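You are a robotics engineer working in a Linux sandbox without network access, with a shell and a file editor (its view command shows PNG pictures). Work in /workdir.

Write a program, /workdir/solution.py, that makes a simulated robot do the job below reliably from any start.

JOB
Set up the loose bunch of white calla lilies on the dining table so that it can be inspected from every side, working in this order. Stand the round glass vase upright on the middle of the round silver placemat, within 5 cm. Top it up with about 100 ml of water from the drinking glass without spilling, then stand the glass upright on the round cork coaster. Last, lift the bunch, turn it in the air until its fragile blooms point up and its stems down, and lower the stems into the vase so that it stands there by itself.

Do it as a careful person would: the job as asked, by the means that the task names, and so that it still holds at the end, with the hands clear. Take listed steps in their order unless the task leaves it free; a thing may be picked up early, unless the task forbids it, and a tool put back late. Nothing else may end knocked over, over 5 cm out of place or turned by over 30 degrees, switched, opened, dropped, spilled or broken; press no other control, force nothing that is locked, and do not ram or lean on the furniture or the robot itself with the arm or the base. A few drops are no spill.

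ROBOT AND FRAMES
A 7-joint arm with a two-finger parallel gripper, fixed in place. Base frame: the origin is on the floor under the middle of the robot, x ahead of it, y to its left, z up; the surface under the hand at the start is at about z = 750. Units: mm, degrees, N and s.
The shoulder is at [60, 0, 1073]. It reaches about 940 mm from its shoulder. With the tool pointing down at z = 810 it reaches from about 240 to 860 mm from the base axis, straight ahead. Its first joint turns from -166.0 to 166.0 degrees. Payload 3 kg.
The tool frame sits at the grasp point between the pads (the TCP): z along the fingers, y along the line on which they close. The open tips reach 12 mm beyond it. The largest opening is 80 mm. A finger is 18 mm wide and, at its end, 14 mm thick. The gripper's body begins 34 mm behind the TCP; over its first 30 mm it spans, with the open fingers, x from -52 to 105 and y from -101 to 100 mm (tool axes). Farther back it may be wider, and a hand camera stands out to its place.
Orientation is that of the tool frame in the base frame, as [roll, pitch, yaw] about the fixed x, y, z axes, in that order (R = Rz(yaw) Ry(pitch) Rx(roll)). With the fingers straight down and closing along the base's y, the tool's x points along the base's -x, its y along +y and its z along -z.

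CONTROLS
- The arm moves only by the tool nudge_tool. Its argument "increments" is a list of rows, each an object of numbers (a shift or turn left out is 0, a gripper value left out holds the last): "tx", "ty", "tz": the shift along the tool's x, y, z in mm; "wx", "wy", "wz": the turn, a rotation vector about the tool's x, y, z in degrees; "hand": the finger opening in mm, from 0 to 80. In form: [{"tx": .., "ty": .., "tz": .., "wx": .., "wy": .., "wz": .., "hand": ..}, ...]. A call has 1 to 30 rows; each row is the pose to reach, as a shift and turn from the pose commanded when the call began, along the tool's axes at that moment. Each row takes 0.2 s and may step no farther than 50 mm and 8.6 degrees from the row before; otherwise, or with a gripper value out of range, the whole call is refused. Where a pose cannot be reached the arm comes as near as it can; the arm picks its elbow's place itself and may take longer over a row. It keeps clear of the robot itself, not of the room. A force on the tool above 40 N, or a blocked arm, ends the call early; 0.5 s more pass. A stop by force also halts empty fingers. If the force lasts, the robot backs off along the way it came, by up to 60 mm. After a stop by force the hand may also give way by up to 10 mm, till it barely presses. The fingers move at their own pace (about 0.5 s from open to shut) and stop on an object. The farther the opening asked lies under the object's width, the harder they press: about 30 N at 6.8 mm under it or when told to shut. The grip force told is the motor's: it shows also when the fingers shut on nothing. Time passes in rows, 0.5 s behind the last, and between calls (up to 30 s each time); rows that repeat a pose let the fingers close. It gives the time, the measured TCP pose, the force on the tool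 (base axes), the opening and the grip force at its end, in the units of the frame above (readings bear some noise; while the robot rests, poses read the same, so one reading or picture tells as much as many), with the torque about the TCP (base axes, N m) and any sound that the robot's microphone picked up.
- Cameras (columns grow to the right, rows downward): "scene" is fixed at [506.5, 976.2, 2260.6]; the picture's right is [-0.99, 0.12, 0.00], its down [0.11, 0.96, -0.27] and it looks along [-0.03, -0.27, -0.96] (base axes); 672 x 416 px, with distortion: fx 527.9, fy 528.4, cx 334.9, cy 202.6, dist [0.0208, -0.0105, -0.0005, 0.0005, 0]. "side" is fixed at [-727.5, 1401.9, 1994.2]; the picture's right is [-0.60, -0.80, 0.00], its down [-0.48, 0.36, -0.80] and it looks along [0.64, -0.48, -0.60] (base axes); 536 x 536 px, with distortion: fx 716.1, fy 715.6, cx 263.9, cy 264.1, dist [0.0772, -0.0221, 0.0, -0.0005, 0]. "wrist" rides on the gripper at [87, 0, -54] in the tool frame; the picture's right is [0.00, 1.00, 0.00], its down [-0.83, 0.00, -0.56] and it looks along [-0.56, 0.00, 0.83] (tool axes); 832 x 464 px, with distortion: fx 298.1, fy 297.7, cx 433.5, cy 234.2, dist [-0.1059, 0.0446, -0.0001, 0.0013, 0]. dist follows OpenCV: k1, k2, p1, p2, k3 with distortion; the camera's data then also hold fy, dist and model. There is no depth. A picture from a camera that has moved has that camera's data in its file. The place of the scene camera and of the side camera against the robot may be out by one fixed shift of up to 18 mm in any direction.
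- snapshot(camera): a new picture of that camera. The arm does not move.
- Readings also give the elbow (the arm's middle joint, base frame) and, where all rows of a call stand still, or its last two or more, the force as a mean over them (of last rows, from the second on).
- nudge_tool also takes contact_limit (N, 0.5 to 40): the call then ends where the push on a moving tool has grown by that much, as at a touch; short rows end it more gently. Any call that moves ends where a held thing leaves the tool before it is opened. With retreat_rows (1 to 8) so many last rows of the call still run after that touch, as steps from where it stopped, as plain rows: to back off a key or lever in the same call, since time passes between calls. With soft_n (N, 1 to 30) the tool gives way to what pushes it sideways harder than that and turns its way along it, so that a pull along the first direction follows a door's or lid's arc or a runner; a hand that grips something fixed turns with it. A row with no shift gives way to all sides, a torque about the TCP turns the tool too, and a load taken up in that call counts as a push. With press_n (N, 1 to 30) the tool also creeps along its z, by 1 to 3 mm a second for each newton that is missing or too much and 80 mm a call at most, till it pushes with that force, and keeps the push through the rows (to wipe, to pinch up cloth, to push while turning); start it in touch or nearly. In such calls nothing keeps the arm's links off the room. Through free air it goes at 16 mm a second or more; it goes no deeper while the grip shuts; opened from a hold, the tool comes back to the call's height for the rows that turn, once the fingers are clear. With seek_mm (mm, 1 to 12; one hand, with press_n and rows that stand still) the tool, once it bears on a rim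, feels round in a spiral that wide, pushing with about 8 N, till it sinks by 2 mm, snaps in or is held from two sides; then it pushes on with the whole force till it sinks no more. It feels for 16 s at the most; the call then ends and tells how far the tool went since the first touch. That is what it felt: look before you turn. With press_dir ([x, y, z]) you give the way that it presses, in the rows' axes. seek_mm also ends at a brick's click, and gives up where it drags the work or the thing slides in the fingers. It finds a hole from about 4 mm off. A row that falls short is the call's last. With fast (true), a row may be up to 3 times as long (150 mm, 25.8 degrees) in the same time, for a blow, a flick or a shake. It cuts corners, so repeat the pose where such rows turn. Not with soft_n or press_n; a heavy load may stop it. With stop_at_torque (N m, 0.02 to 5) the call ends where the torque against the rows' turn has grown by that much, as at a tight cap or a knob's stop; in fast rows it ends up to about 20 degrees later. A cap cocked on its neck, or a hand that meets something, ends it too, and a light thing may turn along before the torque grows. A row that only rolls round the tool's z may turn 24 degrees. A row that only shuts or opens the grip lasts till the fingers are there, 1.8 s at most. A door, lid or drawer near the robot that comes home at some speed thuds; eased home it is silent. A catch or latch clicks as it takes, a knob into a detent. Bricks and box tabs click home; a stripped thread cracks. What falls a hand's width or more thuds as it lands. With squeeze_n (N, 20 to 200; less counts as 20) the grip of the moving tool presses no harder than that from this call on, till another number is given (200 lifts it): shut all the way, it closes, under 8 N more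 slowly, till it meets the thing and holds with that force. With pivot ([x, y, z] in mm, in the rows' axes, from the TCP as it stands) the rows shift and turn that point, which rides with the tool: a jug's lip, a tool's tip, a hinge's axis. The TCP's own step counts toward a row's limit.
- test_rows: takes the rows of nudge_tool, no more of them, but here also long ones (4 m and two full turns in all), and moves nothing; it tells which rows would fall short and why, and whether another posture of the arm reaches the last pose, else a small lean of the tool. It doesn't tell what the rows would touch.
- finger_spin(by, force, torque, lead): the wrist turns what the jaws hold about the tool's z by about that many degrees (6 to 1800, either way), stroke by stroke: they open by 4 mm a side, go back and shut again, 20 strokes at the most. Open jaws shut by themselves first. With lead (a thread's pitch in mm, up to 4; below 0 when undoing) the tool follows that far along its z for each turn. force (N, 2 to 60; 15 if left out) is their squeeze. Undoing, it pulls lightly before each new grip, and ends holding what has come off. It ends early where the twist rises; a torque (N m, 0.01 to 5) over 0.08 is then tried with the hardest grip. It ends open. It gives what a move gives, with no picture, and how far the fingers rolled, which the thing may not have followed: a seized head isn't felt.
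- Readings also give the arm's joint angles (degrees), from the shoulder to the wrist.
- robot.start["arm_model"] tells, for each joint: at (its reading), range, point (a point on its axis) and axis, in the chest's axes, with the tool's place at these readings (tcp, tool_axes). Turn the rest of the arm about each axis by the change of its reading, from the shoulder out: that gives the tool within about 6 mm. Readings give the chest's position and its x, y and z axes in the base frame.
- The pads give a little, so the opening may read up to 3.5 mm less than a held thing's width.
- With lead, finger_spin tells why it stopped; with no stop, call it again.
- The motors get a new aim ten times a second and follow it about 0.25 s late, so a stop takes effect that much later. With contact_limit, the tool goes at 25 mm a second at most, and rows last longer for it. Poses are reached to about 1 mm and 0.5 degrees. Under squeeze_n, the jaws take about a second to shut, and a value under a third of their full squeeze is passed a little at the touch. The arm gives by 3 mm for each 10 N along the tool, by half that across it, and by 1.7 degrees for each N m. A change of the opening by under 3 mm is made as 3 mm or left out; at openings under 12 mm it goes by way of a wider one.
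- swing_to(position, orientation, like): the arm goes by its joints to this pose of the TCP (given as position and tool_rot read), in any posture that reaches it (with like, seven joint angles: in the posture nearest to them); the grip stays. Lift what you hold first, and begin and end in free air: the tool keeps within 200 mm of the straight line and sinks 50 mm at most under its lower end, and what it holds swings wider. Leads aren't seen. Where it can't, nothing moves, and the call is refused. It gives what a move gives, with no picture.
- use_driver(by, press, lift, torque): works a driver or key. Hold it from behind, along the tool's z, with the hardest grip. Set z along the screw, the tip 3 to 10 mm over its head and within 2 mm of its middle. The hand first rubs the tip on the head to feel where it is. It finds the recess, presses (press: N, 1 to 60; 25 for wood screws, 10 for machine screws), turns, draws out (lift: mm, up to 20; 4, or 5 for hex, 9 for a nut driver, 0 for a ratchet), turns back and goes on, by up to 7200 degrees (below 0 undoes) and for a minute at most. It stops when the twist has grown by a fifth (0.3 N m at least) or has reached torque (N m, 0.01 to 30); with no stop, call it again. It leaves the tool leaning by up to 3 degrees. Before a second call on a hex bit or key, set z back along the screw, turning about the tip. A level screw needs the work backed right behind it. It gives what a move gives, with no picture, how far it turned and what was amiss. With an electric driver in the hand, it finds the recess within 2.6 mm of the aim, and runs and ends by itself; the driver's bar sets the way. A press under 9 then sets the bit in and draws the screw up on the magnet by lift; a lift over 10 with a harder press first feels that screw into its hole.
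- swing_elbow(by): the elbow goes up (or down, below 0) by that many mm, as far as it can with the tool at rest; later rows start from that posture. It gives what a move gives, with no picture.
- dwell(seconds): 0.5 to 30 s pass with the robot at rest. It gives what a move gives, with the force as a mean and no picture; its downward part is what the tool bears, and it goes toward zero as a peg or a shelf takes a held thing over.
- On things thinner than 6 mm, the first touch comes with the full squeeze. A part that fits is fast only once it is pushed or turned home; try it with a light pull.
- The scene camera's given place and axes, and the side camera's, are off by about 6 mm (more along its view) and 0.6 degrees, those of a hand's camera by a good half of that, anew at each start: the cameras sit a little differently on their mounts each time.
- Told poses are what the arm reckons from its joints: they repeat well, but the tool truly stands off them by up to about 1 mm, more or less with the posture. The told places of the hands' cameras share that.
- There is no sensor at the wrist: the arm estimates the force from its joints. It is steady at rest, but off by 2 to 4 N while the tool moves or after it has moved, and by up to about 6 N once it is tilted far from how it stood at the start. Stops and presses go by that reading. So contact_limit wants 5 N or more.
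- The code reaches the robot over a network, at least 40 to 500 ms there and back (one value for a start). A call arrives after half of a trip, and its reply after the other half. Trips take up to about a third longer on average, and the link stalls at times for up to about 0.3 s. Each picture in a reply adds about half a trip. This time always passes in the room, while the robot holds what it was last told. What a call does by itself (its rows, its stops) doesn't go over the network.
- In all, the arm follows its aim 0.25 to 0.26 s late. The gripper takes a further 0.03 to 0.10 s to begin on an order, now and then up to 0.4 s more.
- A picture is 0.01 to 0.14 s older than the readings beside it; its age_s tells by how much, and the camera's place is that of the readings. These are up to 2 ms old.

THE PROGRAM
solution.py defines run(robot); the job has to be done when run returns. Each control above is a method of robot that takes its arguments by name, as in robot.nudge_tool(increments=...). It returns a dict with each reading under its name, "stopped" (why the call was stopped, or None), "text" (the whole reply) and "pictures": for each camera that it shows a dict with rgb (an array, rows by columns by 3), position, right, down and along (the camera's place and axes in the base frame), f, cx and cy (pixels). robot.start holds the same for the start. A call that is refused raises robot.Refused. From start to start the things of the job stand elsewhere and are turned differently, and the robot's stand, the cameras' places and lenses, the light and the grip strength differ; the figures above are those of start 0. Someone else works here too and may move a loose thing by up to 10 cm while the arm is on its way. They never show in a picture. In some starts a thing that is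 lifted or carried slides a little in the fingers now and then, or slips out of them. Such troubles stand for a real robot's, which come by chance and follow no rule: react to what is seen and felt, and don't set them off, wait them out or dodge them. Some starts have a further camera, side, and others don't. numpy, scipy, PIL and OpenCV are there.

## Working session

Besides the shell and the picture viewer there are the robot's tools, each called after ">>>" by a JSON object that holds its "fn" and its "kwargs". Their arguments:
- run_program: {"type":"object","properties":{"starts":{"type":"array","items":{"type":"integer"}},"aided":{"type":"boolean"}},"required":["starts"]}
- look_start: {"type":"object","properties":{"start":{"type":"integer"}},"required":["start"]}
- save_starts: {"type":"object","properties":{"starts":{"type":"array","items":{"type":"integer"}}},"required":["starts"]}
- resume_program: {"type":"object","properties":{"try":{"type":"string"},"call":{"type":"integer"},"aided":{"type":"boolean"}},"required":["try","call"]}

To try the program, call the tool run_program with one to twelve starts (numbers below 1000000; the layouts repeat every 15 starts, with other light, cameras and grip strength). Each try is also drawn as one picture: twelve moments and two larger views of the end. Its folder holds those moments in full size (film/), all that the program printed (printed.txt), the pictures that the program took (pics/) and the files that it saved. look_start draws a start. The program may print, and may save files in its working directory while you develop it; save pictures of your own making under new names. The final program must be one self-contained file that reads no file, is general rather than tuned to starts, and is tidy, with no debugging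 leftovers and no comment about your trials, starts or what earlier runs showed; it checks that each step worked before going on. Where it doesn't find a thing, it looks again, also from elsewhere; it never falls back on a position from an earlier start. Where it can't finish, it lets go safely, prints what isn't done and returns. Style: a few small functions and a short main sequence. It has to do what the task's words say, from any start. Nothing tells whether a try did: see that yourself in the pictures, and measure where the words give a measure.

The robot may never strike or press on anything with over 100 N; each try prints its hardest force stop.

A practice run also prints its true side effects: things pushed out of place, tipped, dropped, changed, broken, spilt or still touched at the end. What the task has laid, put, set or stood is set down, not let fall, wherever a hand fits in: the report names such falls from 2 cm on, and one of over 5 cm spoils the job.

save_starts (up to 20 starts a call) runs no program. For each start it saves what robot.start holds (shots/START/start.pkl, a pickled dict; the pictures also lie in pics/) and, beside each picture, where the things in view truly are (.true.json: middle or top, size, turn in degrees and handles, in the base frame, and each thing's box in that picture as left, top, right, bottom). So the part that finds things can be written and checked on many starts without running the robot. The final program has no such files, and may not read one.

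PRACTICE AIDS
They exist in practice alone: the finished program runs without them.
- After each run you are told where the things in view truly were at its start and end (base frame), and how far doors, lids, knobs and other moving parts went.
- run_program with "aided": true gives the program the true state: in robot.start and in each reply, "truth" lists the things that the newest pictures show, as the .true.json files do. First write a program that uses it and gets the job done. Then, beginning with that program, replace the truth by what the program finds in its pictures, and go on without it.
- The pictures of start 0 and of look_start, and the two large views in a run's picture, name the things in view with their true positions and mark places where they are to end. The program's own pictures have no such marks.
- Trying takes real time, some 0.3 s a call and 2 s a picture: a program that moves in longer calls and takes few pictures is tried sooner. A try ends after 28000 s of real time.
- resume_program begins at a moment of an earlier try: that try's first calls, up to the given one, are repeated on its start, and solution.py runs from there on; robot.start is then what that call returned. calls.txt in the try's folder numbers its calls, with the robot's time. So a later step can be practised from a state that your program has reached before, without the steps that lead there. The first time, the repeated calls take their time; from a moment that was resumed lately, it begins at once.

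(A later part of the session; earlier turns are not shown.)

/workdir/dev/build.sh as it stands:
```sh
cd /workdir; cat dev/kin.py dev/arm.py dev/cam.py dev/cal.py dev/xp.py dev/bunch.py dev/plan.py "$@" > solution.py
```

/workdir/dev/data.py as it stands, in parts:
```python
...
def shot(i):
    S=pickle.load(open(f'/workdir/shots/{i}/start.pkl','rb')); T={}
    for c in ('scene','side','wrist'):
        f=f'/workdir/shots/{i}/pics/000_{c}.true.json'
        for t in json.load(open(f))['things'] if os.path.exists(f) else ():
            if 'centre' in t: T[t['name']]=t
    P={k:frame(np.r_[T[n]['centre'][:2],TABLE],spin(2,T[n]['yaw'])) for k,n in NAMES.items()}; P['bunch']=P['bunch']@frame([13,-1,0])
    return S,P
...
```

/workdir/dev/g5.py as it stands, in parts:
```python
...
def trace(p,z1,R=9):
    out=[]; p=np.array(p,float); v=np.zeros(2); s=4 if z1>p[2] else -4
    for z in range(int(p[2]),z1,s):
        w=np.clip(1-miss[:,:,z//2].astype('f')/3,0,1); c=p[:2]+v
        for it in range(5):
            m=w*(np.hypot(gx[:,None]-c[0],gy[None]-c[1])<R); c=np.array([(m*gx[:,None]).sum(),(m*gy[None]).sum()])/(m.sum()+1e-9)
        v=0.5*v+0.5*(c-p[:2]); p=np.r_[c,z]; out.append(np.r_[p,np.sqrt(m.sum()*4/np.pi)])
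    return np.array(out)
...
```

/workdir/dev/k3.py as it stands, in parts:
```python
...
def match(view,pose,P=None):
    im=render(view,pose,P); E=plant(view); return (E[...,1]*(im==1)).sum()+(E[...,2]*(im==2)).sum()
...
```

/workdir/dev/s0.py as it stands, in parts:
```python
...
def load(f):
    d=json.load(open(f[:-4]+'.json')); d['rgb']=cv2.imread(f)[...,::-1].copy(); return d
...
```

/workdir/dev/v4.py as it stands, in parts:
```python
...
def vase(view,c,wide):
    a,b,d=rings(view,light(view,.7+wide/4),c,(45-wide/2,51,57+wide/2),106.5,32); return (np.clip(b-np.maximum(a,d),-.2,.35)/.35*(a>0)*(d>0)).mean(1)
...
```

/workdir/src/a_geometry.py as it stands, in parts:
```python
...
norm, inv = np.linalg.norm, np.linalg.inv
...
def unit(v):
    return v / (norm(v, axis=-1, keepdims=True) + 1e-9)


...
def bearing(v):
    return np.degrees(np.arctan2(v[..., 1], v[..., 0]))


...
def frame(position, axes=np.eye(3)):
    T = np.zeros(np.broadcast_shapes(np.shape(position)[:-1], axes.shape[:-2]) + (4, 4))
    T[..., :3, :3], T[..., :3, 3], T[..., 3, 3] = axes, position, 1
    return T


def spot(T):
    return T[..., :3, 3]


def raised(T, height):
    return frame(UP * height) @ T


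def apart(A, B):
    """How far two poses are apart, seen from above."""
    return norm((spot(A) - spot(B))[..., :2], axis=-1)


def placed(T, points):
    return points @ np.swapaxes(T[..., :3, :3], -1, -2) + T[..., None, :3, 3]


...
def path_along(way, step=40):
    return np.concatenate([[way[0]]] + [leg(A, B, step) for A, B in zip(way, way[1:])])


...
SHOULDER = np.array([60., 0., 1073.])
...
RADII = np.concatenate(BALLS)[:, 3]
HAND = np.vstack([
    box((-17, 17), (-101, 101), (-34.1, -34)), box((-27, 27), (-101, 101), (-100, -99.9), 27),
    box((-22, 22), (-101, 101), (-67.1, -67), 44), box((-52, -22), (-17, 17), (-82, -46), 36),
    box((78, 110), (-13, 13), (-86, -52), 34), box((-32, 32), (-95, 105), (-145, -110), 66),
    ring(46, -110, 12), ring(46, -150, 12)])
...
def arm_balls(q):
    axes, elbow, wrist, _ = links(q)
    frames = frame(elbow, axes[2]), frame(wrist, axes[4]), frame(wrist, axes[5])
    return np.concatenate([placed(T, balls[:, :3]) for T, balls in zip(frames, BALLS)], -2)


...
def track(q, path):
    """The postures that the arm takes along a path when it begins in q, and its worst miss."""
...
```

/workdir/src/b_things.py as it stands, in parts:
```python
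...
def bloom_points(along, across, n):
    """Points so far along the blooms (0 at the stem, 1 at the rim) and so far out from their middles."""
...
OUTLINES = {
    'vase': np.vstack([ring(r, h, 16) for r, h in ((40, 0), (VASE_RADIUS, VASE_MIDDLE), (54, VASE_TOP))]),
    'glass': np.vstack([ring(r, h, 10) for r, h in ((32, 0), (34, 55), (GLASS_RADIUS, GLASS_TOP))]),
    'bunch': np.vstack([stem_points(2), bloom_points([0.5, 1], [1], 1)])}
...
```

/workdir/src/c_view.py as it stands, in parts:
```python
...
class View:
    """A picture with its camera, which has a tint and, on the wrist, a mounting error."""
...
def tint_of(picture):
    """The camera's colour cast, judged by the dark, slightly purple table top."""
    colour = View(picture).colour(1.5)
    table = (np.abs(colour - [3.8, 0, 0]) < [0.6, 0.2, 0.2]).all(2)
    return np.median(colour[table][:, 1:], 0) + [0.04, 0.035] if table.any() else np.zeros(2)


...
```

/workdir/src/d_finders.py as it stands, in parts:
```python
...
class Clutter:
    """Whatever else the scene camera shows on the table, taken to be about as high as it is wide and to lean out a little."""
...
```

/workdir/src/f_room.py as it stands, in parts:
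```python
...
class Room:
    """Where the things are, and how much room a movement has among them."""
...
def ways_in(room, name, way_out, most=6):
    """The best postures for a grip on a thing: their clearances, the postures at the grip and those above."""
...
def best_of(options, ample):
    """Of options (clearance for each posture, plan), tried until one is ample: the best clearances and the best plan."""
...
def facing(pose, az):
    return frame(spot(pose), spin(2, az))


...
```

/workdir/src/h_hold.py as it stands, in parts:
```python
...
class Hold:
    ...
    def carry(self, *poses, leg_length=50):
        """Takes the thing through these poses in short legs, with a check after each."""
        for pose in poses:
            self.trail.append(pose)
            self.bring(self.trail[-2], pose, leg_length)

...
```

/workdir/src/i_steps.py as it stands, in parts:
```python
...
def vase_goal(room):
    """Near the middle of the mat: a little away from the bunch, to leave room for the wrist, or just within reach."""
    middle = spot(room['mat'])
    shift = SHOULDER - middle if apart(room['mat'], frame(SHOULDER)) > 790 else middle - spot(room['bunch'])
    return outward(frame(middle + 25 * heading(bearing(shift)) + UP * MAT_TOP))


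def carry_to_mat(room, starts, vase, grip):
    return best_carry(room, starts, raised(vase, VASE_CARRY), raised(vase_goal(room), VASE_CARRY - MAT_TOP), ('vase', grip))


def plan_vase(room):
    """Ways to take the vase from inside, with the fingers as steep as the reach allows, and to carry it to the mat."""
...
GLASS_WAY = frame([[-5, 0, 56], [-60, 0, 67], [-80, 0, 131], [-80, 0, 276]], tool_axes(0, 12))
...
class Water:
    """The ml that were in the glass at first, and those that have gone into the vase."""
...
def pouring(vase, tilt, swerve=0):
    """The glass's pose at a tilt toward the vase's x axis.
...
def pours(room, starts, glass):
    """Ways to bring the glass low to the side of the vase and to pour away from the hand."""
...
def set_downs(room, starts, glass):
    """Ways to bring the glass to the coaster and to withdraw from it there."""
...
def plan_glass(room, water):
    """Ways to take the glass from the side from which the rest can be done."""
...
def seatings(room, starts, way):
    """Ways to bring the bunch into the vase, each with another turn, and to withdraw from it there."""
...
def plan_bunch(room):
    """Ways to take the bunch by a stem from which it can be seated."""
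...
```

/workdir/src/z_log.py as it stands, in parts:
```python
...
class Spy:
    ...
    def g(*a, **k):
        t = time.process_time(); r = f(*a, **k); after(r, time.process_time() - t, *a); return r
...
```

```bash
cd /workdir && cat > dev/slips.py <<'E'
import sys,re,glob
for f in sorted(sum([glob.glob('/workdir/runs/'+p+'/trace.txt') for p in sys.argv[1:]],[])):
    print('==',f.split('/')[3]); last=None
    for l in open(f):
        m=re.match(r'\s+held (\w+) pic (\d+) ([\d.-]+) tcp in thing \[(.*?)\] dip ([\d.-]+) tilt ([\d.]+) low (\S+)(.*)',l)
        if m:
            v=[float(x) for x in m[4].split()]+[float(m[5])]
            if not last or last[0]!=m[1] or max(abs(a-b) for a,b in zip(v,last[1]))>3.5 or float(m[3])<.33: print(' ',m[1][:2],m[2],m[3],[round(x) for x in v],'tilt',m[6],'low',m[7],re.sub(r'\s+',' ',m[8])); last=m[1],v
        elif re.match('STOP|put_down|in vase|MOVED|travel',l): print(' ',re.sub(r'stopped in.*po ','',re.sub(r'\s+',' ',l))[:130])
E
python3 dev/slips.py '032_*'
```

```text
== 032_start16
  travel t 29.9 best 20.1 az 70 grip [ 0. 0. 105.] [ 59. 0. 11. 126. -0. 54. 30.] 
  va 15 0.76 [2, -3, 103, 90] tilt 0.4 low 2  | true 0 0.0 err [-1. -1. 2.]
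  va 18 0.38 [-1, 0, 102, 82] tilt 7.9 low 22  | true 1 17.0 err [8. 4. 4.]
  va 19 0.70 [0, 0, 104, 90] tilt 5.8 low 20  | true 6 8.0 err [ 2. -0. 2.]
  va 21 0.46 [-2, 1, 113, 88] tilt 2.4 low 11  | true 1 18.0 err [ 3. -0. -8.]
  va 22 0.43 [-1, 5, 109, 85] tilt 7.1 low 25  | true 2 24.0 err [12. -2. -4.]
  va 23 0.42 [-3, 9, 113, 83] tilt 2.2 low 17  | true 5 17.0 err [16. -3. -8.]
  put_down t 77.3 az 45 off [ 0. 0.1 -2.1] [0.4, 0.7, -4.6] 
  travel t 118.0 best 12.1 az 150 grip [-5. 0. 56.] [ 40. 13. -12. 125. 60. 102. 35.] 
  gl 31 0.58 [-6, 0, 58, 12] tilt 0.3 low -1  | true 0 0.0 err [-1. -1. -1.]
  put_down t 271.3 az 150 off [0.3 0.7 0. ] [3.9, -0.5, 6.0] 
  travel t 321.6 best 6.5 az -90 grip [ 47. 40. 122.] [ 53. 11. 6. 115. 145. 38. 50.] 
  bu 83 0.91 [43, 39, 121, -15] tilt 1.6 low 0  | true 1 -4.0 err 
  bu 87 0.88 [40, 38, 121, -19] tilt 4.9 low 134  | true 4 115.0 err 
  bu 92 0.87 [43, 41, 124, -21] tilt 3.6 low 64  | true 3 48.0 err 
  put_down t 389.4 az -100 off [ 0.9 -0.3 1.1] [3.9, -6.5, 9.5] 
  in vase True [555. 514. 759.] lean 0 
== 032_start20
  travel t 34.9 best 22.6 az -20 grip [ 0. 0. 105.] [-72. -30. 50. 145. 27. 58. 9.] 
  va 16 0.76 [2, -2, 102, 90] tilt 0.6 low 3  | true 0 0.0 err [0. 2. 3.]
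  put_down t 74.5 az -50 off [ 0.2 -0. 0.2] [-1.7, 0.3, -0.6] 
  travel t 109.3 best 11.3 az 30 grip [-5. 0. 56.] [ 38. 44. -122. 164. 78. 126. 25.] 
  gl 32 0.50 [-4, 0, 56, 12] tilt 0.6 low -0  | true 0 0.0 err [ 0. 0. -0.]
  gl 68 0.58 [-12, -4, 32, -3] tilt 15.3 low 52  | true 0 29.0 err [ 2. 13. 20.]
  gl 69 0.64 [-8, 0, 40, -10] tilt 13.4 low 26  | true 9 5.0 err [ 1. 6. 14.]
  STOP glass 233.3 stopped in row 6: the force on the tool changed by as much as was asked; the commanded pos [342. 39. 813.] [1.4, 
  STOP glass 234.8 stopped in row 4: the force on the tool changed by as much as was asked; the commanded pos [342. 38. 813.] [0.7, 
  put_down t 234.8 az 75 off [ 3.4 2.4 17.5] [0.7, -0.3, 0.7] 
  travel t 274.4 best 8.9 az 180 grip [ 47. 40. 122.] [-95. -15. 58. 140. 142. 53. 61.] 
  bu 80 0.97 [37, 32, 117, -15] tilt 1.2 low 4  | true 1 -6.0 err 
  bu 86 0.91 [39, 36, 121, -19] tilt 5.1 low 135  | true 4 114.0 err 
  put_down t 332.2 az -160 off [ 0.2 0.3 -1.9] [0.2, -1.3, -0.7] 
  in vase True [ 454. -483. 759.] lean 2 
== 032_start27
  travel t 23.3 best 4.4 az 13 grip [ 0. 0. 105.] [ -9. 17. 24. 109. -10. 43. 6.] 
  va 15 0.56 [2, 1, 103, 78] tilt 0.4 low 3  | true 0 0.0 err [-0. -0. 3.]
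  va 19 0.37 [2, 2, 99, 82] tilt 5.8 low 51  | true 1 41.0 err [3. 0. 7.]
  va 20 0.58 [2, 0, 103, 78] tilt 3.8 low 45  | true 4 35.0 err [-1. -1. 4.]
  va 22 0.39 [2, 0, 101, 82] tilt 5.0 low 50  | true 1 43.0 err [2. 2. 5.]
  put_down t 66.0 az 33 off [0. 0.2 0.6] [-0.1, 0.4, 4.1] 
== 032_start29
  travel t 24.8 best 15.2 az 78 grip [ 0. 0. 105.] [ 50. -13. 28. 139. 8. 53. -6.] 
  va 15 0.87 [3, -1, 102, 89] tilt 1.1 low 2  | true 0 0.0 err [-1. 1. 2.]
  put_down t 59.4 az 48 off [-0.3 -0.1 -0.4] [-0.6, -1.4, 0.1] 
  travel t 88.8 best 10.4 az 165 grip [-5. 0. 56.] [ 73. 7. -36. 133. 55. 106. 30.] 
  gl 31 0.67 [-6, 1, 56, 12] tilt 0.4 low -1  | true 0 0.0 err [-0. 1. -1.]
  gl 35 0.77 [-9, 0, 84, 11] tilt 0.5 low -0  | true 0 0.0 err [-0. 1. -0.]
  gl 36 0.67 [-10, 1, 85, 8] tilt 3.7 low 27  | true 4 25.0 err [-0. 1. -1.]
  gl 64 0.65 [-9, 0, 82, 5] tilt 0.3 low 28  | true 0 28.0 err [-0. 1. -1.]
  put_down t 203.3 az 165 off [-0.1 -0.4 -0.9] [-3.9, 3.0, -1.6] 
  travel t 255.8 best 8.2 az -90 grip [ 47. 40. 122.] [ -1. -7. 65. 133. 151. 44. 51.] 
  bu 88 0.92 [35, 31, 117, -17] tilt 3.6 low 2  | true 0 -3.0 err 
  bu 97 0.75 [34, 33, 121, -20] tilt 6.8 low 65  | true 4 41.0 err 
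  put_down t 306.2 az -70 off [-0.2 -0. -1.6] [-3.4, 3.6, -3.8] 
  in vase True [476. 466. 759.] lean 0 
```

>>> {"fn": "save_starts", "kwargs": {"starts": [15,16,17,18,19,20,21,22,23,24,25,26,27,28,29,42,57,72,87,102]}}

```text
shots/15: start.pkl, pics/000_scene.true.json, pics/000_wrist.true.json, pics/000_side.true.json
shots/16: start.pkl, pics/000_scene.true.json, pics/000_wrist.true.json, pics/000_side.true.json
shots/17: start.pkl, pics/000_scene.true.json, pics/000_wrist.true.json, pics/000_side.true.json
shots/18: start.pkl, pics/000_scene.true.json, pics/000_wrist.true.json, pics/000_side.true.json
shots/19: start.pkl, pics/000_scene.true.json, pics/000_wrist.true.json, pics/000_side.true.json
shots/20: start.pkl, pics/000_scene.true.json, pics/000_wrist.true.json, pics/000_side.true.json
shots/21: start.pkl, pics/000_scene.true.json, pics/000_wrist.true.json, pics/000_side.true.json
shots/22: start.pkl, pics/000_scene.true.json, pics/000_wrist.true.json, pics/000_side.true.json
shots/23: start.pkl, pics/000_scene.true.json, pics/000_wrist.true.json, pics/000_side.true.json
shots/24: start.pkl, pics/000_scene.true.json, pics/000_wrist.true.json, pics/000_side.true.json
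shots/25: start.pkl, pics/000_scene.true.json, pics/000_wrist.true.json, pics/000_side.true.json
shots/26: start.pkl, pics/000_scene.true.json, pics/000_wrist.true.json, pics/000_side.true.json
shots/27: start.pkl, pics/000_scene.true.json, pics/000_wrist.true.json, pics/000_side.true.json
shots/28: start.pkl, pics/000_scene.true.json, pics/000_wrist.true.json, pics/000_side.true.json
shots/29: start.pkl, pics/000_scene.true.json, pics/000_wrist.true.json, pics/000_side.true.json
shots/42: start.pkl, pics/000_scene.true.json, pics/000_wrist.true.json, pics/000_side.true.json
shots/57: start.pkl, pics/000_scene.true.json, pics/000_wrist.true.json, pics/000_side.true.json
shots/72: start.pkl, pics/000_scene.true.json, pics/000_wrist.true.json, pics/000_side.true.json
shots/87: start.pkl, pics/000_scene.true.json, pics/000_wrist.true.json, pics/000_side.true.json
shots/102: start.pkl, pics/000_scene.true.json, pics/000_wrist.true.json, pics/000_side.true.json
```

```bash
cd /workdir && cat > dev/k12.py <<'E'
exec(open('/workdir/dev/data.py').read())
for i in sorted(map(int,os.listdir('shots')),key=lambda i:(i%15,i)):
    try: S,P=shot(i)
    except Exception as x: print(i,'missing',x); continue
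    L=inv(facing(P['vase'],bearing(P['mat'][:3,0])+90)); f=lambda n:spot(P[n])[:2].astype(int); g=lambda n:spot(L@P[n])[:2].round().astype(int)
    print('%3d'%i,'vase',f('vase'),'glass',f('glass'),'r%d'%apart(P['glass'],frame(SHOULDER)),'coaster',f('coaster'),'r%d'%apart(P['coaster'],frame(SHOULDER)),'| rel',g('glass'),g('coaster'),g('mat'))
E
python3 dev/k12.py
```

```text
  0 vase [310 500] glass [178 259] r284 coaster [136 401] r408 | rel [-132 -241] [-174  -99] [306 -16]
 15 vase [310 500] glass [178 259] r284 coaster [136 401] r408 | rel [-132 -241] [-174  -99] [306 -16]
  1 vase [260 550] glass [262 411] r457 coaster [ 93 424] r425 | rel [   2 -139] [-167 -126] [306 -16]
 16 vase [260 550] glass [262 411] r457 coaster [ 93 424] r425 | rel [   2 -139] [-167 -126] [306 -16]
  2 vase [210 500] glass [ 44 427] r427 coaster [120 286] r292 | rel [-166  -73] [ -90 -214] [306 -16]
 17 vase [210 500] glass [ 44 427] r427 coaster [120 286] r292 | rel [-166  -73] [ -90 -214] [306 -16]
  3 vase [310 500] glass [257 369] r418 coaster [107 312] r315 | rel [ -53 -131] [-203 -188] [306 -16]
 18 vase [310 500] glass [257 369] r418 coaster [107 312] r315 | rel [ -53 -131] [-203 -188] [306 -16]
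  4 vase [210 500] glass [199 349] r375 coaster [ 33 465] r465 | rel [ -11 -151] [-177  -35] [306 -16]
 19 vase [210 500] glass [199 349] r375 coaster [ 33 465] r465 | rel [ -11 -151] [-177  -35] [306 -16]
  5 vase [ 500 -160] glass [ 354 -152] r330 coaster [341  45] r284 | rel [  -8 -146] [-205 -159] [306 -16]
 20 vase [ 500 -160] glass [ 354 -152] r330 coaster [341  45] r284 | rel [  -8 -146] [-205 -159] [306 -16]
  6 vase [260 500] glass [264 275] r342 coaster [119 475] r478 | rel [   4 -225] [-141  -25] [306 -16]
 21 vase [260 500] glass [264 275] r342 coaster [119 475] r478 | rel [   4 -225] [-141  -25] [306 -16]
  7 vase [210 500] glass [ 58 333] r333 coaster [ 30 477] r477 | rel [-152 -167] [-180  -23] [306 -16]
 22 vase [210 500] glass [ 58 333] r333 coaster [ 30 477] r477 | rel [-152 -167] [-180  -23] [306 -16]
  8 vase [260 500] glass [254 293] r351 coaster [ 79 346] r346 | rel [  -6 -207] [-181 -154] [306 -16]
 23 vase [260 500] glass [254 293] r351 coaster [ 79 346] r346 | rel [  -6 -207] [-181 -154] [306 -16]
  9 vase [260 500] glass [259 362] r413 coaster [ 84 404] r404 | rel [  -1 -138] [-176  -96] [306 -16]
 24 vase [260 500] glass [259 362] r413 coaster [ 84 404] r404 | rel [  -1 -138] [-176  -96] [306 -16]
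 10 vase [ 500 -160] glass [ 326 -155] r307 coaster [388  12] r328 | rel [  -5 -174] [-172 -112] [306 -16]
 25 vase [ 500 -160] glass [ 326 -155] r307 coaster [388  12] r328 | rel [  -5 -174] [-172 -112] [306 -16]
 11 vase [310 500] glass [356 308] r427 coaster [170 303] r322 | rel [  46 -192] [-140 -197] [306 -16]
 26 vase [310 500] glass [356 308] r427 coaster [170 303] r322 | rel [  46 -192] [-140 -197] [306 -16]
 12 vase [750 160] glass [944 -27] r884 coaster [828 -59] r770 | rel [-187 -194] [-219  -78] [306 -16]
 27 vase [750 160] glass [944 -27] r884 coaster [828 -59] r770 | rel [-187 -194] [-219  -78] [306 -16]
 42 vase [750 160] glass [944 -27] r884 coaster [828 -59] r770 | rel [-187 -194] [-219  -78] [306 -16]
 57 vase [750 160] glass [944 -27] r884 coaster [828 -59] r770 | rel [-187 -194] [-219  -78] [306 -16]
 72 vase [750 160] glass [944 -27] r884 coaster [828 -59] r770 | rel [-187 -194] [-219  -78] [306 -16]
 87 vase [750 160] glass [944 -27] r884 coaster [828 -59] r770 | rel [-187 -194] [-219  -78] [306 -16]
102 vase [750 160] glass [944 -27] r884 coaster [828 -59] r770 | rel [-187 -194] [-219  -78] [306 -16]
 13 vase [260 500] glass [114 465] r468 coaster [148 284] r297 | rel [-146  -35] [-112 -216] [306 -16]
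 28 vase [260 500] glass [114 465] r468 coaster [148 284] r297 | rel [-146  -35] [-112 -216] [306 -16]
 14 vase [160 500] glass [151 372] r382 coaster [ 29 334] r335 | rel [  -9 -128] [-131 -166] [306 -16]
 29 vase [160 500] glass [151 372] r382 coaster [ 29 334] r335 | rel [  -9 -128] [-131 -166] [306 -16]
```

```bash
cd /workdir && cat > dev/k13.py <<'E'
exec(open('/workdir/dev/data.py').read())
def to_laptop(L):
    a=np.array([192,305.]); u=unit(np.array([-286,167.])); v=np.array([u[1],-u[0]]); d=L[...,:2]-a; s,t=d@u,d@v-(240-np.clip(L[...,2],0,240))*.21
    out=np.stack([np.maximum(-s,s-331),np.maximum(-t,t-8),L[...,2]-240]); return np.where(out.max(0)<0,out.max(0),norm(np.maximum(out,0),axis=0))
def room_of(i,clutter=True):
    S,P=shot(i); p=S['pictures']['scene']; room=Room(spot(P['vase'])-SHOULDER,P)
    if clutter: room.clutter=[Clutter(View(p,tint_of(p)),np.array(S['joint angles']),P)]
    return room
def top(o): return max(o,key=lambda x:x[0]) if o else (0,None,None)
def lap(room,B,q,way,load=None):
    path=path_along(way); Q,_=track(q,path); f=lambda P:to_laptop((P-spot(B))@B[:3,:3])
    r=[(f(arm_balls(Q))-RADII).min(),f(placed(path,HAND)).min()]
    if load: r.append(f(placed(path@inv(load[1]),bloom_points(np.linspace(.2,1,6),[1],4))).min())
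    return np.round(r).astype(int)
if __name__=='__main__':
  for i in map(int,sys.argv[1].split(',')):
    room=room_of(i); B=room['bunch']; t=time.time(); print('%2d'%i,end=' ')
    c,q,(vase,way)=top(plan_vase(room)); goal=vase_goal(room); q0=track(q,path_along(vase@way[::-1]))[0][-1]; carry=carry_to_mat(room,q0[None],vase,way[0])[2]
    print('vase %.1f'%c,lap(room,B,q0,[*(carry@way[0]),*(goal@way)]),end=' | '); room.things['vase']=goal
    c,q,plan=top(plan_glass(room,Water()))
    if plan:
        glass,way=plan; q0=track(q,path_along(glass@way[::-1]))[0][-1]; cp,(carry,az,sw)=best_of(pours(room,q0[None],glass),12); cs,(c2,g2)=best_of(set_downs(room,q0[None],glass),12)
        print('glass %.1f az %d pour %d/%d %.1f down %d %.1f'%(c,bearing(glass[:3,0]),az,sw,cp[0],bearing(g2[:3,0]),cs[0]),lap(room,B,q0,[*carry,*[pouring(facing(goal,az),t,sw) for t in (24,50,80)]]@way[0]),end=' | ')
    else: print('NO GLASS',end=' | ')
    room.things['glass']=raised(room['coaster'],6)
    c,q,plan=top(plan_bunch(room))
    if plan:
        way=plan[1]; q0=track(q,path_along(B@way[::-1]))[0][-1]; cs,carry=best_of(seatings(room,q0[None],way),20)
        print('bunch %.1f grip %d seat %d %.1f'%(c,bearing(-way[0][:3,2]),bearing(carry[-1][:3,0])-bearing(B[:3,0]),cs[0]),lap(room,B,q0,[*(carry@way[0]),*(carry[-1]@way)]),lap(room,B,q0,carry@way[0],('bunch',way[0]))[2],end=' ')
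    print('%.0fs'%(time.time()-t),flush=True)
E
export OMP_NUM_THREADS=1 OPENBLAS_NUM_THREADS=1; (python3 dev/k13.py 12,27,0,1,2,3,4,5 > /tmp/a.txt 2>&1 & python3 dev/k13.py 6,7,8,9,10,11,13,14 > /tmp/b.txt 2>&1; wait); cat /tmp/a.txt /tmp/b.txt
```

```text
12 vase 6.8 [75 53] | glass 0.0 az -30 pour -30/0 0.0 down -15 0.6 [-25  -4] | bunch 5.2 grip 88 seat 90 2.7 [49 18] 17 7s
27 vase 6.8 [75 53] | glass 9.1 az 14 pour 90/0 11.8 down 14 18.0 [126 136] | bunch 6.5 grip 88 seat 90 3.4 [49 18] 17 7s
 0 vase 29.9 [141 134] | glass 13.1 az 180 pour 120/0 17.4 down 180 25.8 [199 159] | bunch 7.4 grip 17 seat 9 4.2 [126  49] 30 3s
 1 vase 19.9 [141 133] | glass 13.3 az 150 pour 120/0 19.5 down 150 23.1 [199 159] | bunch 7.2 grip 17 seat 9 4.1 [126  49] 30 3s
 2 vase 29.7 [141 133] | glass 13.0 az -45 pour 0/0 20.7 down -45 20.1 [190 143] | bunch 8.7 grip 17 seat 30 5.2 [101  33] 18 3s
 3 vase 21.3 [141  88] | glass 13.0 az 165 pour 120/0 18.5 down 165 23.5 [199 159] | bunch 7.2 grip 17 seat -19 4.1 [155  77] -1 4s
 4 vase 23.7 [141  95] | glass 11.1 az 150 pour 135/0 13.6 down 150 24.7 [186 132] | bunch 6.7 grip 15 seat 30 4.4 [108  34] 18 6s
 5 vase 22.2 [141  89] | glass 11.3 az 29 pour 14/0 18.0 down 75 16.8 [190 154] | bunch 8.9 grip 17 seat -340 5.4 [111  38] 16 4s
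 6 vase 28.8 [141 133] | glass 13.0 az 150 pour 120/0 17.3 down 150 25.3 [199 159] | bunch 8.0 grip 17 seat 20 4.7 [113  38] 16 4s
 7 vase 29.7 [141 133] | glass 13.0 az 180 pour 120/0 18.8 down 180 22.3 [199 159] | bunch 7.9 grip 17 seat 30 4.6 [101  33] 18 3s
 8 vase 29.6 [141 133] | glass 13.4 az 180 pour 120/0 19.5 down 180 24.7 [199 159] | bunch 8.5 grip 17 seat 20 5.1 [113  38] 16 3s
 9 vase 19.4 [141 133] | glass 13.4 az 150 pour 120/0 19.4 down 150 23.8 [199 159] | bunch 8.8 grip 17 seat 20 5.4 [113  38] 16 4s
10 vase 26.0 [141 133] | glass 11.6 az 75 pour 45/0 15.3 down 75 23.2 [186 132] | bunch 7.1 grip 17 seat -340 4.0 [111  38] 16 3s
11 vase 29.5 [141 133] | glass 9.7 az 165 pour 105/0 19.7 down 180 12.3 [210 154] | bunch 7.3 grip 17 seat -19 4.1 [155  77] -1 3s
13 vase 23.4 [141 133] | glass 13.4 az 165 pour 120/0 18.7 down 165 24.3 [199 159] | bunch 8.1 grip 17 seat 20 4.8 [113  38] 16 4s
14 vase 15.1 [141 100] | glass 9.7 az 165 pour 135/0 12.2 down 165 22.1 [186 132] | bunch 7.6 grip 17 seat 20 4.4 [103  38] 16 5s
```

```bash
cd /workdir && cat > dev/k14.py <<'E'
exec(open('/workdir/dev/k13.py').read().split("\nif __name__")[0])
for cl in (True,False):
    room=room_of(12,cl); room.things['vase']=vase_goal(room); print('clutter',cl)
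    for glass in facing(room['glass'],np.arange(-60,90,15)):
        coming,at,above=ways_in(room,'glass',glass@GLASS_WAY)
        if len(coming): print(int(round(bearing(glass[:3,0]))),coming.round(1),best_of(pours(room,at,glass),12)[0].round(1),best_of(set_downs(room,at,glass),12)[0].round(1))
for i in (3,0,4):
    room=room_of(i); room.things['vase']=vase_goal(room); room.things['glass']=raised(room['coaster'],6); B=room['bunch']
    c,q,plan=top(plan_bunch(room)); way=plan[1]; q0=track(q,path_along(B@way[::-1]))[0][-1]; print('layout',i)
    for (c,carry),(c0,_) in zip(seatings(room,q0[None],way),seatings(Room(room.ahead,room.things),q0[None],way)):
        if c0[0]>1: print(int(round(bearing(carry[-1][:3,0])+90+180)%360-180),'%.1f/%.1f'%(c[0],c0[0]),'guess %.0f'%room.clutter[0](placed(carry[-1],OUTLINES['bunch'])).min(),'true',lap(room,B,q0,carry@way[0],('bunch',way[0]))[2],end=' | ')
    print()
E
export OMP_NUM_THREADS=1 OPENBLAS_NUM_THREADS=1; python3 dev/k14.py
```

```text
clutter True
-45 [17.5 13.6  3.7] [0. 0. 0.] [0.5 0.  0. ]
-30 [13.4  8.   4.6  3.7] [0. 0. 0. 0.] [0.6 0.4 0.  0. ]
-15 [2.9 2.7] [0. 0.] [0. 0.]
clutter False
-45 [17.6 14.2  4.8] [0. 0. 0.] [7.7 0.  0. ]
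-30 [13.7 13.7 11.9  9.9] [0. 0. 0. 0.] [8.1 0.  0.  0. ]
-15 [26.8 24.9 14.9  9.5  5.8] [0. 0. 0. 0. 0.] [12.1  6.7  0.   0.   0. ]
15 [30.5 29.  28.8 22.4 19.1  4.2] [ 8.3  0.  11.9  0.  12.2  0. ] [24.7 24.8 22.6 20.3 14.7  9.6]
30 [30.6 29.6 27.1 26.  18.3 18.3] [12.1 13.   0.   0.   0.   0. ] [25.9 24.4 24.  23.1  7.2  7.2]
45 [11.2  7.4  7.4] [0.  0.  9.6] [20.  19.8 19.8]
layout 3
-40 1.2/6.2 guess -54 true 58 | -30 2.8/6.4 guess -18 true 26 | -20 4.1/6.4 guess -9 true -1 | -10 3.5/6.3 guess -16 true 15 | 0 3.5/6.3 guess -15 true 30 | 10 3.9/6.2 guess -11 true 30 | 
layout 0
-40 1.5/6.2 guess -47 true 58 | -30 3.4/6.4 guess -11 true 26 | -20 4.1/6.4 guess -9 true -1 | -10 3.5/6.3 guess -15 true 15 | 0 4.0/6.3 guess -9 true 30 | 10 4.2/6.2 guess -7 true 30 | 
layout 4
-30 1.0/5.6 guess -58 true 26 | -20 2.4/6.5 guess -30 true -1 | -10 2.1/6.6 guess -35 true 15 | 0 2.7/6.6 guess -27 true 30 | 10 2.9/6.6 guess -23 true 30 | 20 3.5/6.5 guess -16 true 16 | 30 4.4/6.4 guess -0 true 18 | 
```

```bash
cd /workdir; ls; wc -l src/*; cat build.sh; cat src/a_geometry.py src/b_things.py
```

```text
build.sh
dev
pics
runs
shots
solution.py
src
src_ctx5
start0
  213 src/a_geometry.py
  100 src/b_things.py
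  113 src/c_view.py
  164 src/d_finders.py
   64 src/e_arm.py
  150 src/f_room.py
   89 src/g_look.py
  107 src/h_hold.py
  222 src/i_steps.py
   56 src/j_run.py
   69 src/z_log.py
 1347 total
cd /workdir; cat src/[a-y]_*.py "$@" > solution.py
"""Stand the vase on the mat, pour 100 ml into it, put the glass on the coaster, set the lilies in the vase.

Lengths are in mm and angles in degrees. A pose is a 4 x 4 matrix in the base frame; the pose of a
thing lies in the middle of its foot. Most functions take whole arrays of poses, postures or points.
"""
import warnings
from contextlib import contextmanager
from functools import lru_cache

import cv2
import numpy as np
from scipy import ndimage
from scipy.spatial.transform import Rotation

TABLE = 750.
POUR_ML = 100.
UP = np.array([0., 0., 1.])
norm, inv = np.linalg.norm, np.linalg.inv


class Trouble(Exception):
    """A step did not go as planned."""


# ---------------------------------------------------------------- geometry

def unit(v):
    return v / (norm(v, axis=-1, keepdims=True) + 1e-9)


def heading(az):
    a = np.radians(az)
    return np.stack([np.cos(a), np.sin(a), 0 * a], -1)


def bearing(v):
    return np.degrees(np.arctan2(v[..., 1], v[..., 0]))


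def spin(axis, angle):
    """The turn about x, y or z (axis 0, 1 or 2)."""
    c, s = np.cos(np.radians(angle)), np.sin(np.radians(angle))
    i, j = (axis + 1) % 3, (axis + 2) % 3
    R = np.zeros(np.shape(angle) + (3, 3))
    R[..., axis, axis], R[..., i, i], R[..., j, j], R[..., j, i], R[..., i, j] = 1, c, c, s, -s
    return R


def turn(vector):
    return Rotation.from_rotvec(vector, degrees=True).as_matrix()


def turn_of(R):
    return Rotation.from_matrix(R).as_rotvec(degrees=True)


def tool_axes(az, dip, roll=0.):
    """Fingers along az and dip degrees below level; with no roll the camera is on top."""
    return spin(2, az) @ spin(1, 90 + dip) @ spin(2, 180 + roll)


def frame(position, axes=np.eye(3)):
    T = np.zeros(np.broadcast_shapes(np.shape(position)[:-1], axes.shape[:-2]) + (4, 4))
    T[..., :3, :3], T[..., :3, 3], T[..., 3, 3] = axes, position, 1
    return T


def spot(T):
    return T[..., :3, 3]


def raised(T, height):
    return frame(UP * height) @ T


def apart(A, B):
    """How far two poses are apart, seen from above."""
    return norm((spot(A) - spot(B))[..., :2], axis=-1)


def placed(T, points):
    return points @ np.swapaxes(T[..., :3, :3], -1, -2) + T[..., None, :3, 3]


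def between(a, b, n):
    return a + np.linspace(0, 1, n).reshape((n,) + (1,) * np.ndim(a)) * (b - a)


def leg(A, B, step, eased=False):
    """Poses from A on to B, about step mm or step / 4 degrees apart."""
    shift, twist = spot(B) - spot(A), turn_of(B[:3, :3] @ A[:3, :3].T)
    n = int(min(30, 1 + max(norm(shift), 4 * norm(twist)) / step))
    t = np.arange(1, n + 1)[:, None] / n
    t = t * t * (3 - 2 * t) if eased else t
    return frame(spot(A) + t * shift, turn(t * twist) @ A[:3, :3])


def path_along(way, step=40):
    return np.concatenate([[way[0]]] + [leg(A, B, step) for A, B in zip(way, way[1:])])


def grid(centre, reach, step):
    axes = [c + s * np.arange(-round(r / s), round(r / s) + 1) for c, r, s in np.broadcast(centre, reach, step)]
    return np.stack(np.meshgrid(*axes, indexing='ij'), -1).reshape(-1, len(axes))


def box(x, y, z, step=17.):
    """Points on the faces of a box."""
    axes = [np.linspace(a, b, 1 + int(np.ceil((b - a) / step))) for a, b in (x, y, z)]
    points = np.stack(np.meshgrid(*axes, indexing='ij'), -1)
    outer = np.ones(points.shape[:3], bool)
    outer[1:-1, 1:-1, 1:-1] = False
    return points[outer]


def ring(radius, height, n=60):
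    """Points of a level circle about the origin."""
    return np.asarray(radius)[..., None, None] * heading(np.arange(n) * 360 / n) + np.asarray(height)[..., None, None] * UP


def to_post(points, foot, radius, height):
    """Distance from points to an upright cylinder."""
    d = points - foot
    return np.hypot(np.maximum(np.hypot(d[..., 0], d[..., 1]) - radius, 0), np.maximum(d[..., 2] - height, 0))


# ---------------------------------------------------------------- the arm's shape and joints

SHOULDER = np.array([60., 0., 1073.])
MAST = np.array([-160., 170., TABLE])
UPPER_ARM, FOREARM, WRIST = np.array([[82.5, 0, 316], [-82.5, 0, 384], [-88, 0, 207]])
LOWEST, HIGHEST = np.array([[-164., -99, -164, 6, -164, -33, -209], [164, 99, 164, 174, 164, 179, 119]])
JOINT_AXES = [2, 1, 2, 1, 2, 1, 2]
EYE = frame([86.4, 0, -53.1], np.array([[0, 1, 0], [-0.8265, 0, -0.563], [-0.563, 0, 0.8265]]).T)

# Balls (x, y, z, radius) that cover the upper arm, the forearm and the wrist, each in its link's frame.
BALLS = [np.array(balls, float) for balls in (
    [[-82.5, 0, -z, 62] for z in (0, 70, 140)] + [[0, y, 0, 58] for y in (-60, 0, 60)],
    [[0, 0, -z, 60] for z in (340, 280, 220)] + [[0, y, -z, 42] for y, z in ((50, 180), (70, 140), (85, 100), (90, 60))]
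    + [[0, y, 0, 52] for y in (0, 40, 82)],
    [[-88, 0, z, 48] for z in (-45, -10, 25, 60)] + [[-45, 0, 0, 45]])]
RADII = np.concatenate(BALLS)[:, 3]
HAND = np.vstack([
    box((-17, 17), (-101, 101), (-34.1, -34)), box((-27, 27), (-101, 101), (-100, -99.9), 27),
    box((-22, 22), (-101, 101), (-67.1, -67), 44), box((-52, -22), (-17, 17), (-82, -46), 36),
    box((78, 110), (-13, 13), (-86, -52), 34), box((-32, 32), (-95, 105), (-145, -110), 66),
    ring(46, -110, 12), ring(46, -150, 12)])


def fingers(gap):
    finger = np.vstack([box((-9, 9), (0, 14), (-7, 12), 19), box((-10, 10), (11, 26), (-34, -14), 20)]) + [0, gap / 2, 0]
    return np.vstack([finger, finger * [1, -1, 1]])


def links(q):
    """The axes of the seven links, and the places of elbow, wrist and TCP."""
    axes = [spin(2, q[..., 0])]
    for i in range(1, 7):
        axes.append(axes[-1] @ spin(JOINT_AXES[i], q[..., i]))
    elbow = SHOULDER + axes[2] @ UPPER_ARM
    wrist = elbow + axes[3] @ FOREARM
    return axes, elbow, wrist, wrist + axes[5] @ WRIST


def tool_pose(q):
    axes, _, _, tcp = links(q)
    return frame(tcp, axes[6])


def arm_balls(q):
    axes, elbow, wrist, _ = links(q)
    frames = frame(elbow, axes[2]), frame(wrist, axes[4]), frame(wrist, axes[5])
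    return np.concatenate([placed(T, balls[:, :3]) for T, balls in zip(frames, BALLS)], -2)


def postures(T, step=6.):
    """All postures that reach a pose, for every step degrees of the last joint."""
    q7 = np.arange(LOWEST[6], HIGHEST[6], step)
    R6 = T[:3, :3] @ spin(2, -q7)
    v = spot(T) - R6 @ WRIST - SHOULDER
    a, b = norm(UPPER_ARM), norm(FOREARM)
    offset = np.arctan2(UPPER_ARM[0], UPPER_ARM[2]) - np.arctan2(FOREARM[0], FOREARM[2])
    q4 = np.degrees(np.arccos(((v * v).sum(1) - a * a - b * b) / (2 * a * b)) + offset)
    v4, v6 = spin(1, -q4) @ UPPER_ARM + FOREARM, np.einsum('nji,nj->ni', R6, v)
    side = np.degrees(np.arcsin(-v6[:, 1] / v4[:, 0]))
    found = []
    for q5 in (side, 180 - side):
        q6 = np.degrees(np.arctan2(v4[:, 0] * np.cos(np.radians(q5)), v4[:, 2]) - np.arctan2(v6[:, 0], v6[:, 2]))
        R3 = R6 @ spin(1, -q6) @ spin(2, -q5) @ spin(1, -q4)
        for s in (1, -1):
            q1, q3 = bearing(s * R3[:, :, 2]), bearing(s * R3[:, 2] * [-1, 1, 1])
            found.append(np.c_[q1, s * np.degrees(np.arccos(R3[:, 2, 2])), q3, q4, q5, q6, q7])
    q = (np.vstack(found) - LOWEST) % 360 + LOWEST
    return q[((q > LOWEST) & (q < HIGHEST)).all(1)]


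def track(q, path):
    """The postures that the arm takes along a path when it begins in q, and its worst miss."""
    taken, worst = [], 0
    for T in path:
        for last in (False, False, False, True):
            axes, elbow, wrist, tcp = links(q)
            D = T[:3, :3] @ np.swapaxes(axes[6], -1, -2)
            miss = np.concatenate([(spot(T) - tcp) / 300, (D - np.swapaxes(D, -1, -2))[..., [2, 0, 1], [1, 2, 0]] / 2], -1)
            if not last:
                joints = np.stack([R[..., k] for R, k in zip(axes, JOINT_AXES)], -2)
                levers = np.stack([tcp - p for p in [SHOULDER] * 3 + [elbow, wrist, wrist, tcp]], -2)
                J = np.concatenate([np.cross(joints, levers) / 300, joints], -1)
                dq = np.degrees(J @ np.linalg.solve(np.swapaxes(J, -1, -2) @ J + 3e-4 * np.eye(6), miss[..., None]))[..., 0]
                q = np.clip(q + dq / np.maximum(1, np.abs(dq).max(-1, keepdims=True) / 12), LOWEST, HIGHEST)
        taken.append(q)
        worst = np.maximum(worst, 300 * norm(miss, axis=-1))
    return np.stack(taken, -2), worst


# ---------------------------------------------------------------- the shapes of the things

MAT_RADIUS, MAT_TOP = 193., 2.
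COASTER_RADIUS, COASTER_TOP = 50., 6.
VASE_RADIUS, VASE_MIDDLE, VASE_TOP, VASE_FLOOR, VASE_RIM = 76., 55., 109., 7., 51.
GLASS_RADIUS, GLASS_TOP, GLASS_FLOOR = 36., 110., 8.


def glass_bore(height):
    return 29.6 + 0.041 * height


def water_up_to(level):
    """The ml that the upright glass holds up to this height."""
    return np.pi * glass_bore((level + GLASS_FLOOR) / 2) ** 2 * (level - GLASS_FLOOR) / 1000


def tilt_that_keeps(ml):
    """The tilt at which so much water stays in the glass."""
    cells = grid([0, 0, 54.5], [35, 35, 55], 1)
    cells = cells[(norm(cells[:, :2], axis=1) < glass_bore(cells[:, 2])) & (cells[:, 2] > GLASS_FLOOR) & (cells[:, 2] < GLASS_TOP)]
    drains_at = np.degrees(np.arctan2(GLASS_TOP - cells[:, 2], glass_bore(GLASS_TOP) - cells[:, 0]))
    return np.quantile(drains_at, np.clip(1 - 1000 * ml / len(cells), 0, 1))


# The tied bunch, standing on its stems. For each flower: three points of the stem, then six of the bloom's rim.
FLOWERS = np.array([
    [5, -7, 62, 34, -11, 106, 70, -32, 129, 177, -44, 221, 131, -89, 215, 128, -127, 176, 157, -114, 141, 198, -75, 153, 159, -42, 176],
    [-2, 15, 62, 42, 2, 109, 101, 5, 165, 132, 39, 262, 99, 8, 255, 110, -33, 248, 123, -20, 223, 198, 4, 269, 180, 35, 268],
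    [6, 15, 62, 27, 30, 106, 58, 56, 146, 77, 96, 239, 12, 97, 205, 28, 126, 204, 67, 100, 187, 112, 100, 223, 97, 122, 248],
    [-11, 10, 62, -16, 41, 114, -28, 70, 160, -54, 131, 262, -33, 149, 282, -19, 141, 229, -51, 113, 183, -114, 133, 214, -94, 135, 266],
    [-14, 4, 62, -30, 14, 105, -53, 33, 134, -105, 49, 260, -105, 63, 261, -144, 81, 245, -116, 59, 166, -214, 23, 189, -155, 9, 219],
    [-13, -5, 62, -32, -2, 110, -51, -7, 161, -46, -38, 253, -4, -3, 266, -37, 15, 229, -71, 6, 240, -103, 1, 249, -98, -40, 241],
    [-7, -14, 62, -26, -16, 114, -28, -42, 126, 3, -83, 220, -84, -64, 181, -119, -82, 155, -113, -113, 131, -67, -148, 139, -20, -141, 164],
    [7, -16, 62, 24, -6, 96, 46, -27, 164, 97, 2, 208, 84, -17, 254, 67, -45, 277, 72, -76, 240, 148, -76, 218, 166, -57, 218],
    [3, -2, 62, 21, -4, 112, 26, -20, 171, -17, -11, 254, 1, -33, 234, 34, -39, 228, 57, -16, 227, 57, -8, 245, 36, 18, 255],
    [1, 13, 62, 20, 13, 108, 27, 33, 176, -3, -25, 242, 84, 36, 302, 69, 85, 305, 46, 73, 263, -11, 73, 273, -21, 57, 281],
], float).reshape(10, 9, 3)
STEM_RADIUS = 6.5


def stem_points(n):
    tie, bend, top = FLOWERS[:, 0], FLOWERS[:, 1], FLOWERS[:, 2]
    below = between(tie * [-1.6, -1.6, 0.1], tie * [0.7, 0.7, 0.8], n)
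    return np.concatenate([below, between(tie, bend, n), between(bend, top, n)]).reshape(-1, 3)


def bloom_points(along, across, n):
    """Points so far along the blooms (0 at the stem, 1 at the rim) and so far out from their middles."""
    base, rim = FLOWERS[:, 2:3], FLOWERS[:, 3:]
    middle = rim.mean(1, keepdims=True)
    rim = between(rim, np.roll(rim, 1, 1), n + 1)[:-1]
    points = [base + t * (middle - base) + s * (0.1 + 0.9 * t ** 1.25) * (rim - middle) for t in along for s in across]
    return np.reshape(points, (-1, 3))


def bunch_pieces():
    """The corners of convex pieces that make up the bunch: forty of stem, then twenty of bloom."""
    tie, bend, top = FLOWERS[:, 0:1], FLOWERS[:, 1:2], FLOWERS[:, 2:3]
    cuts = [middle + ring(STEM_RADIUS, 0, 6) for middle in (tie * [-1.6, -1.6, 0.03], tie * [0.7, 0.7, 0.8], tie, bend, top)]
    cuts += [bloom_points([along], [1], 1).reshape(10, 6, 3) for along in (0.45, 1)]
    return np.concatenate([np.concatenate(ends, 1) for ends in zip(cuts, cuts[1:])])


class Field:
    """The distance to a cloud of points, looked up in a grid."""

    def __init__(self, points, cell=3., border=90.):
        self.cell, self.corner = cell, points.min(0) - border
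        index = np.rint((points - self.corner) / cell).astype(int)
        free = np.ones(index.max(0) + int(border / cell), bool)
        free[tuple(index.T)] = False
        self.table = cell * ndimage.distance_transform_edt(free).astype(np.float32)

    def __call__(self, points):
        index = np.rint((points - self.corner) / self.cell).astype(int)
        near = np.clip(index, 0, np.array(self.table.shape) - 1)
        return self.table[near[..., 0], near[..., 1], near[..., 2]] + self.cell * np.abs(index - near).max(-1)


PIECES = bunch_pieces()
TO_BLOOMS = Field(bloom_points(np.linspace(0, 1, 45), np.linspace(0, 1, 12), 25))
TO_STEMS = Field(stem_points(25))
OUTLINES = {
    'vase': np.vstack([ring(r, h, 16) for r, h in ((40, 0), (VASE_RADIUS, VASE_MIDDLE), (54, VASE_TOP))]),
    'glass': np.vstack([ring(r, h, 10) for r, h in ((32, 0), (34, 55), (GLASS_RADIUS, GLASS_TOP))]),
    'bunch': np.vstack([stem_points(2), bloom_points([0.5, 1], [1], 1)])}


def to_thing(name, pose, points):
    """Distance from points to a thing."""
    if name == 'bunch':
        local = (points - spot(pose)) @ pose[:3, :3]
        return np.minimum(TO_BLOOMS(local), TO_STEMS(local) - STEM_RADIUS)
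    if name == 'vase':
        local = points - spot(pose)
        return np.maximum(norm(local - UP * VASE_MIDDLE, axis=-1) - VASE_RADIUS, local[..., 2] - VASE_TOP)
    return to_post(points, spot(pose), GLASS_RADIUS, GLASS_TOP)
```

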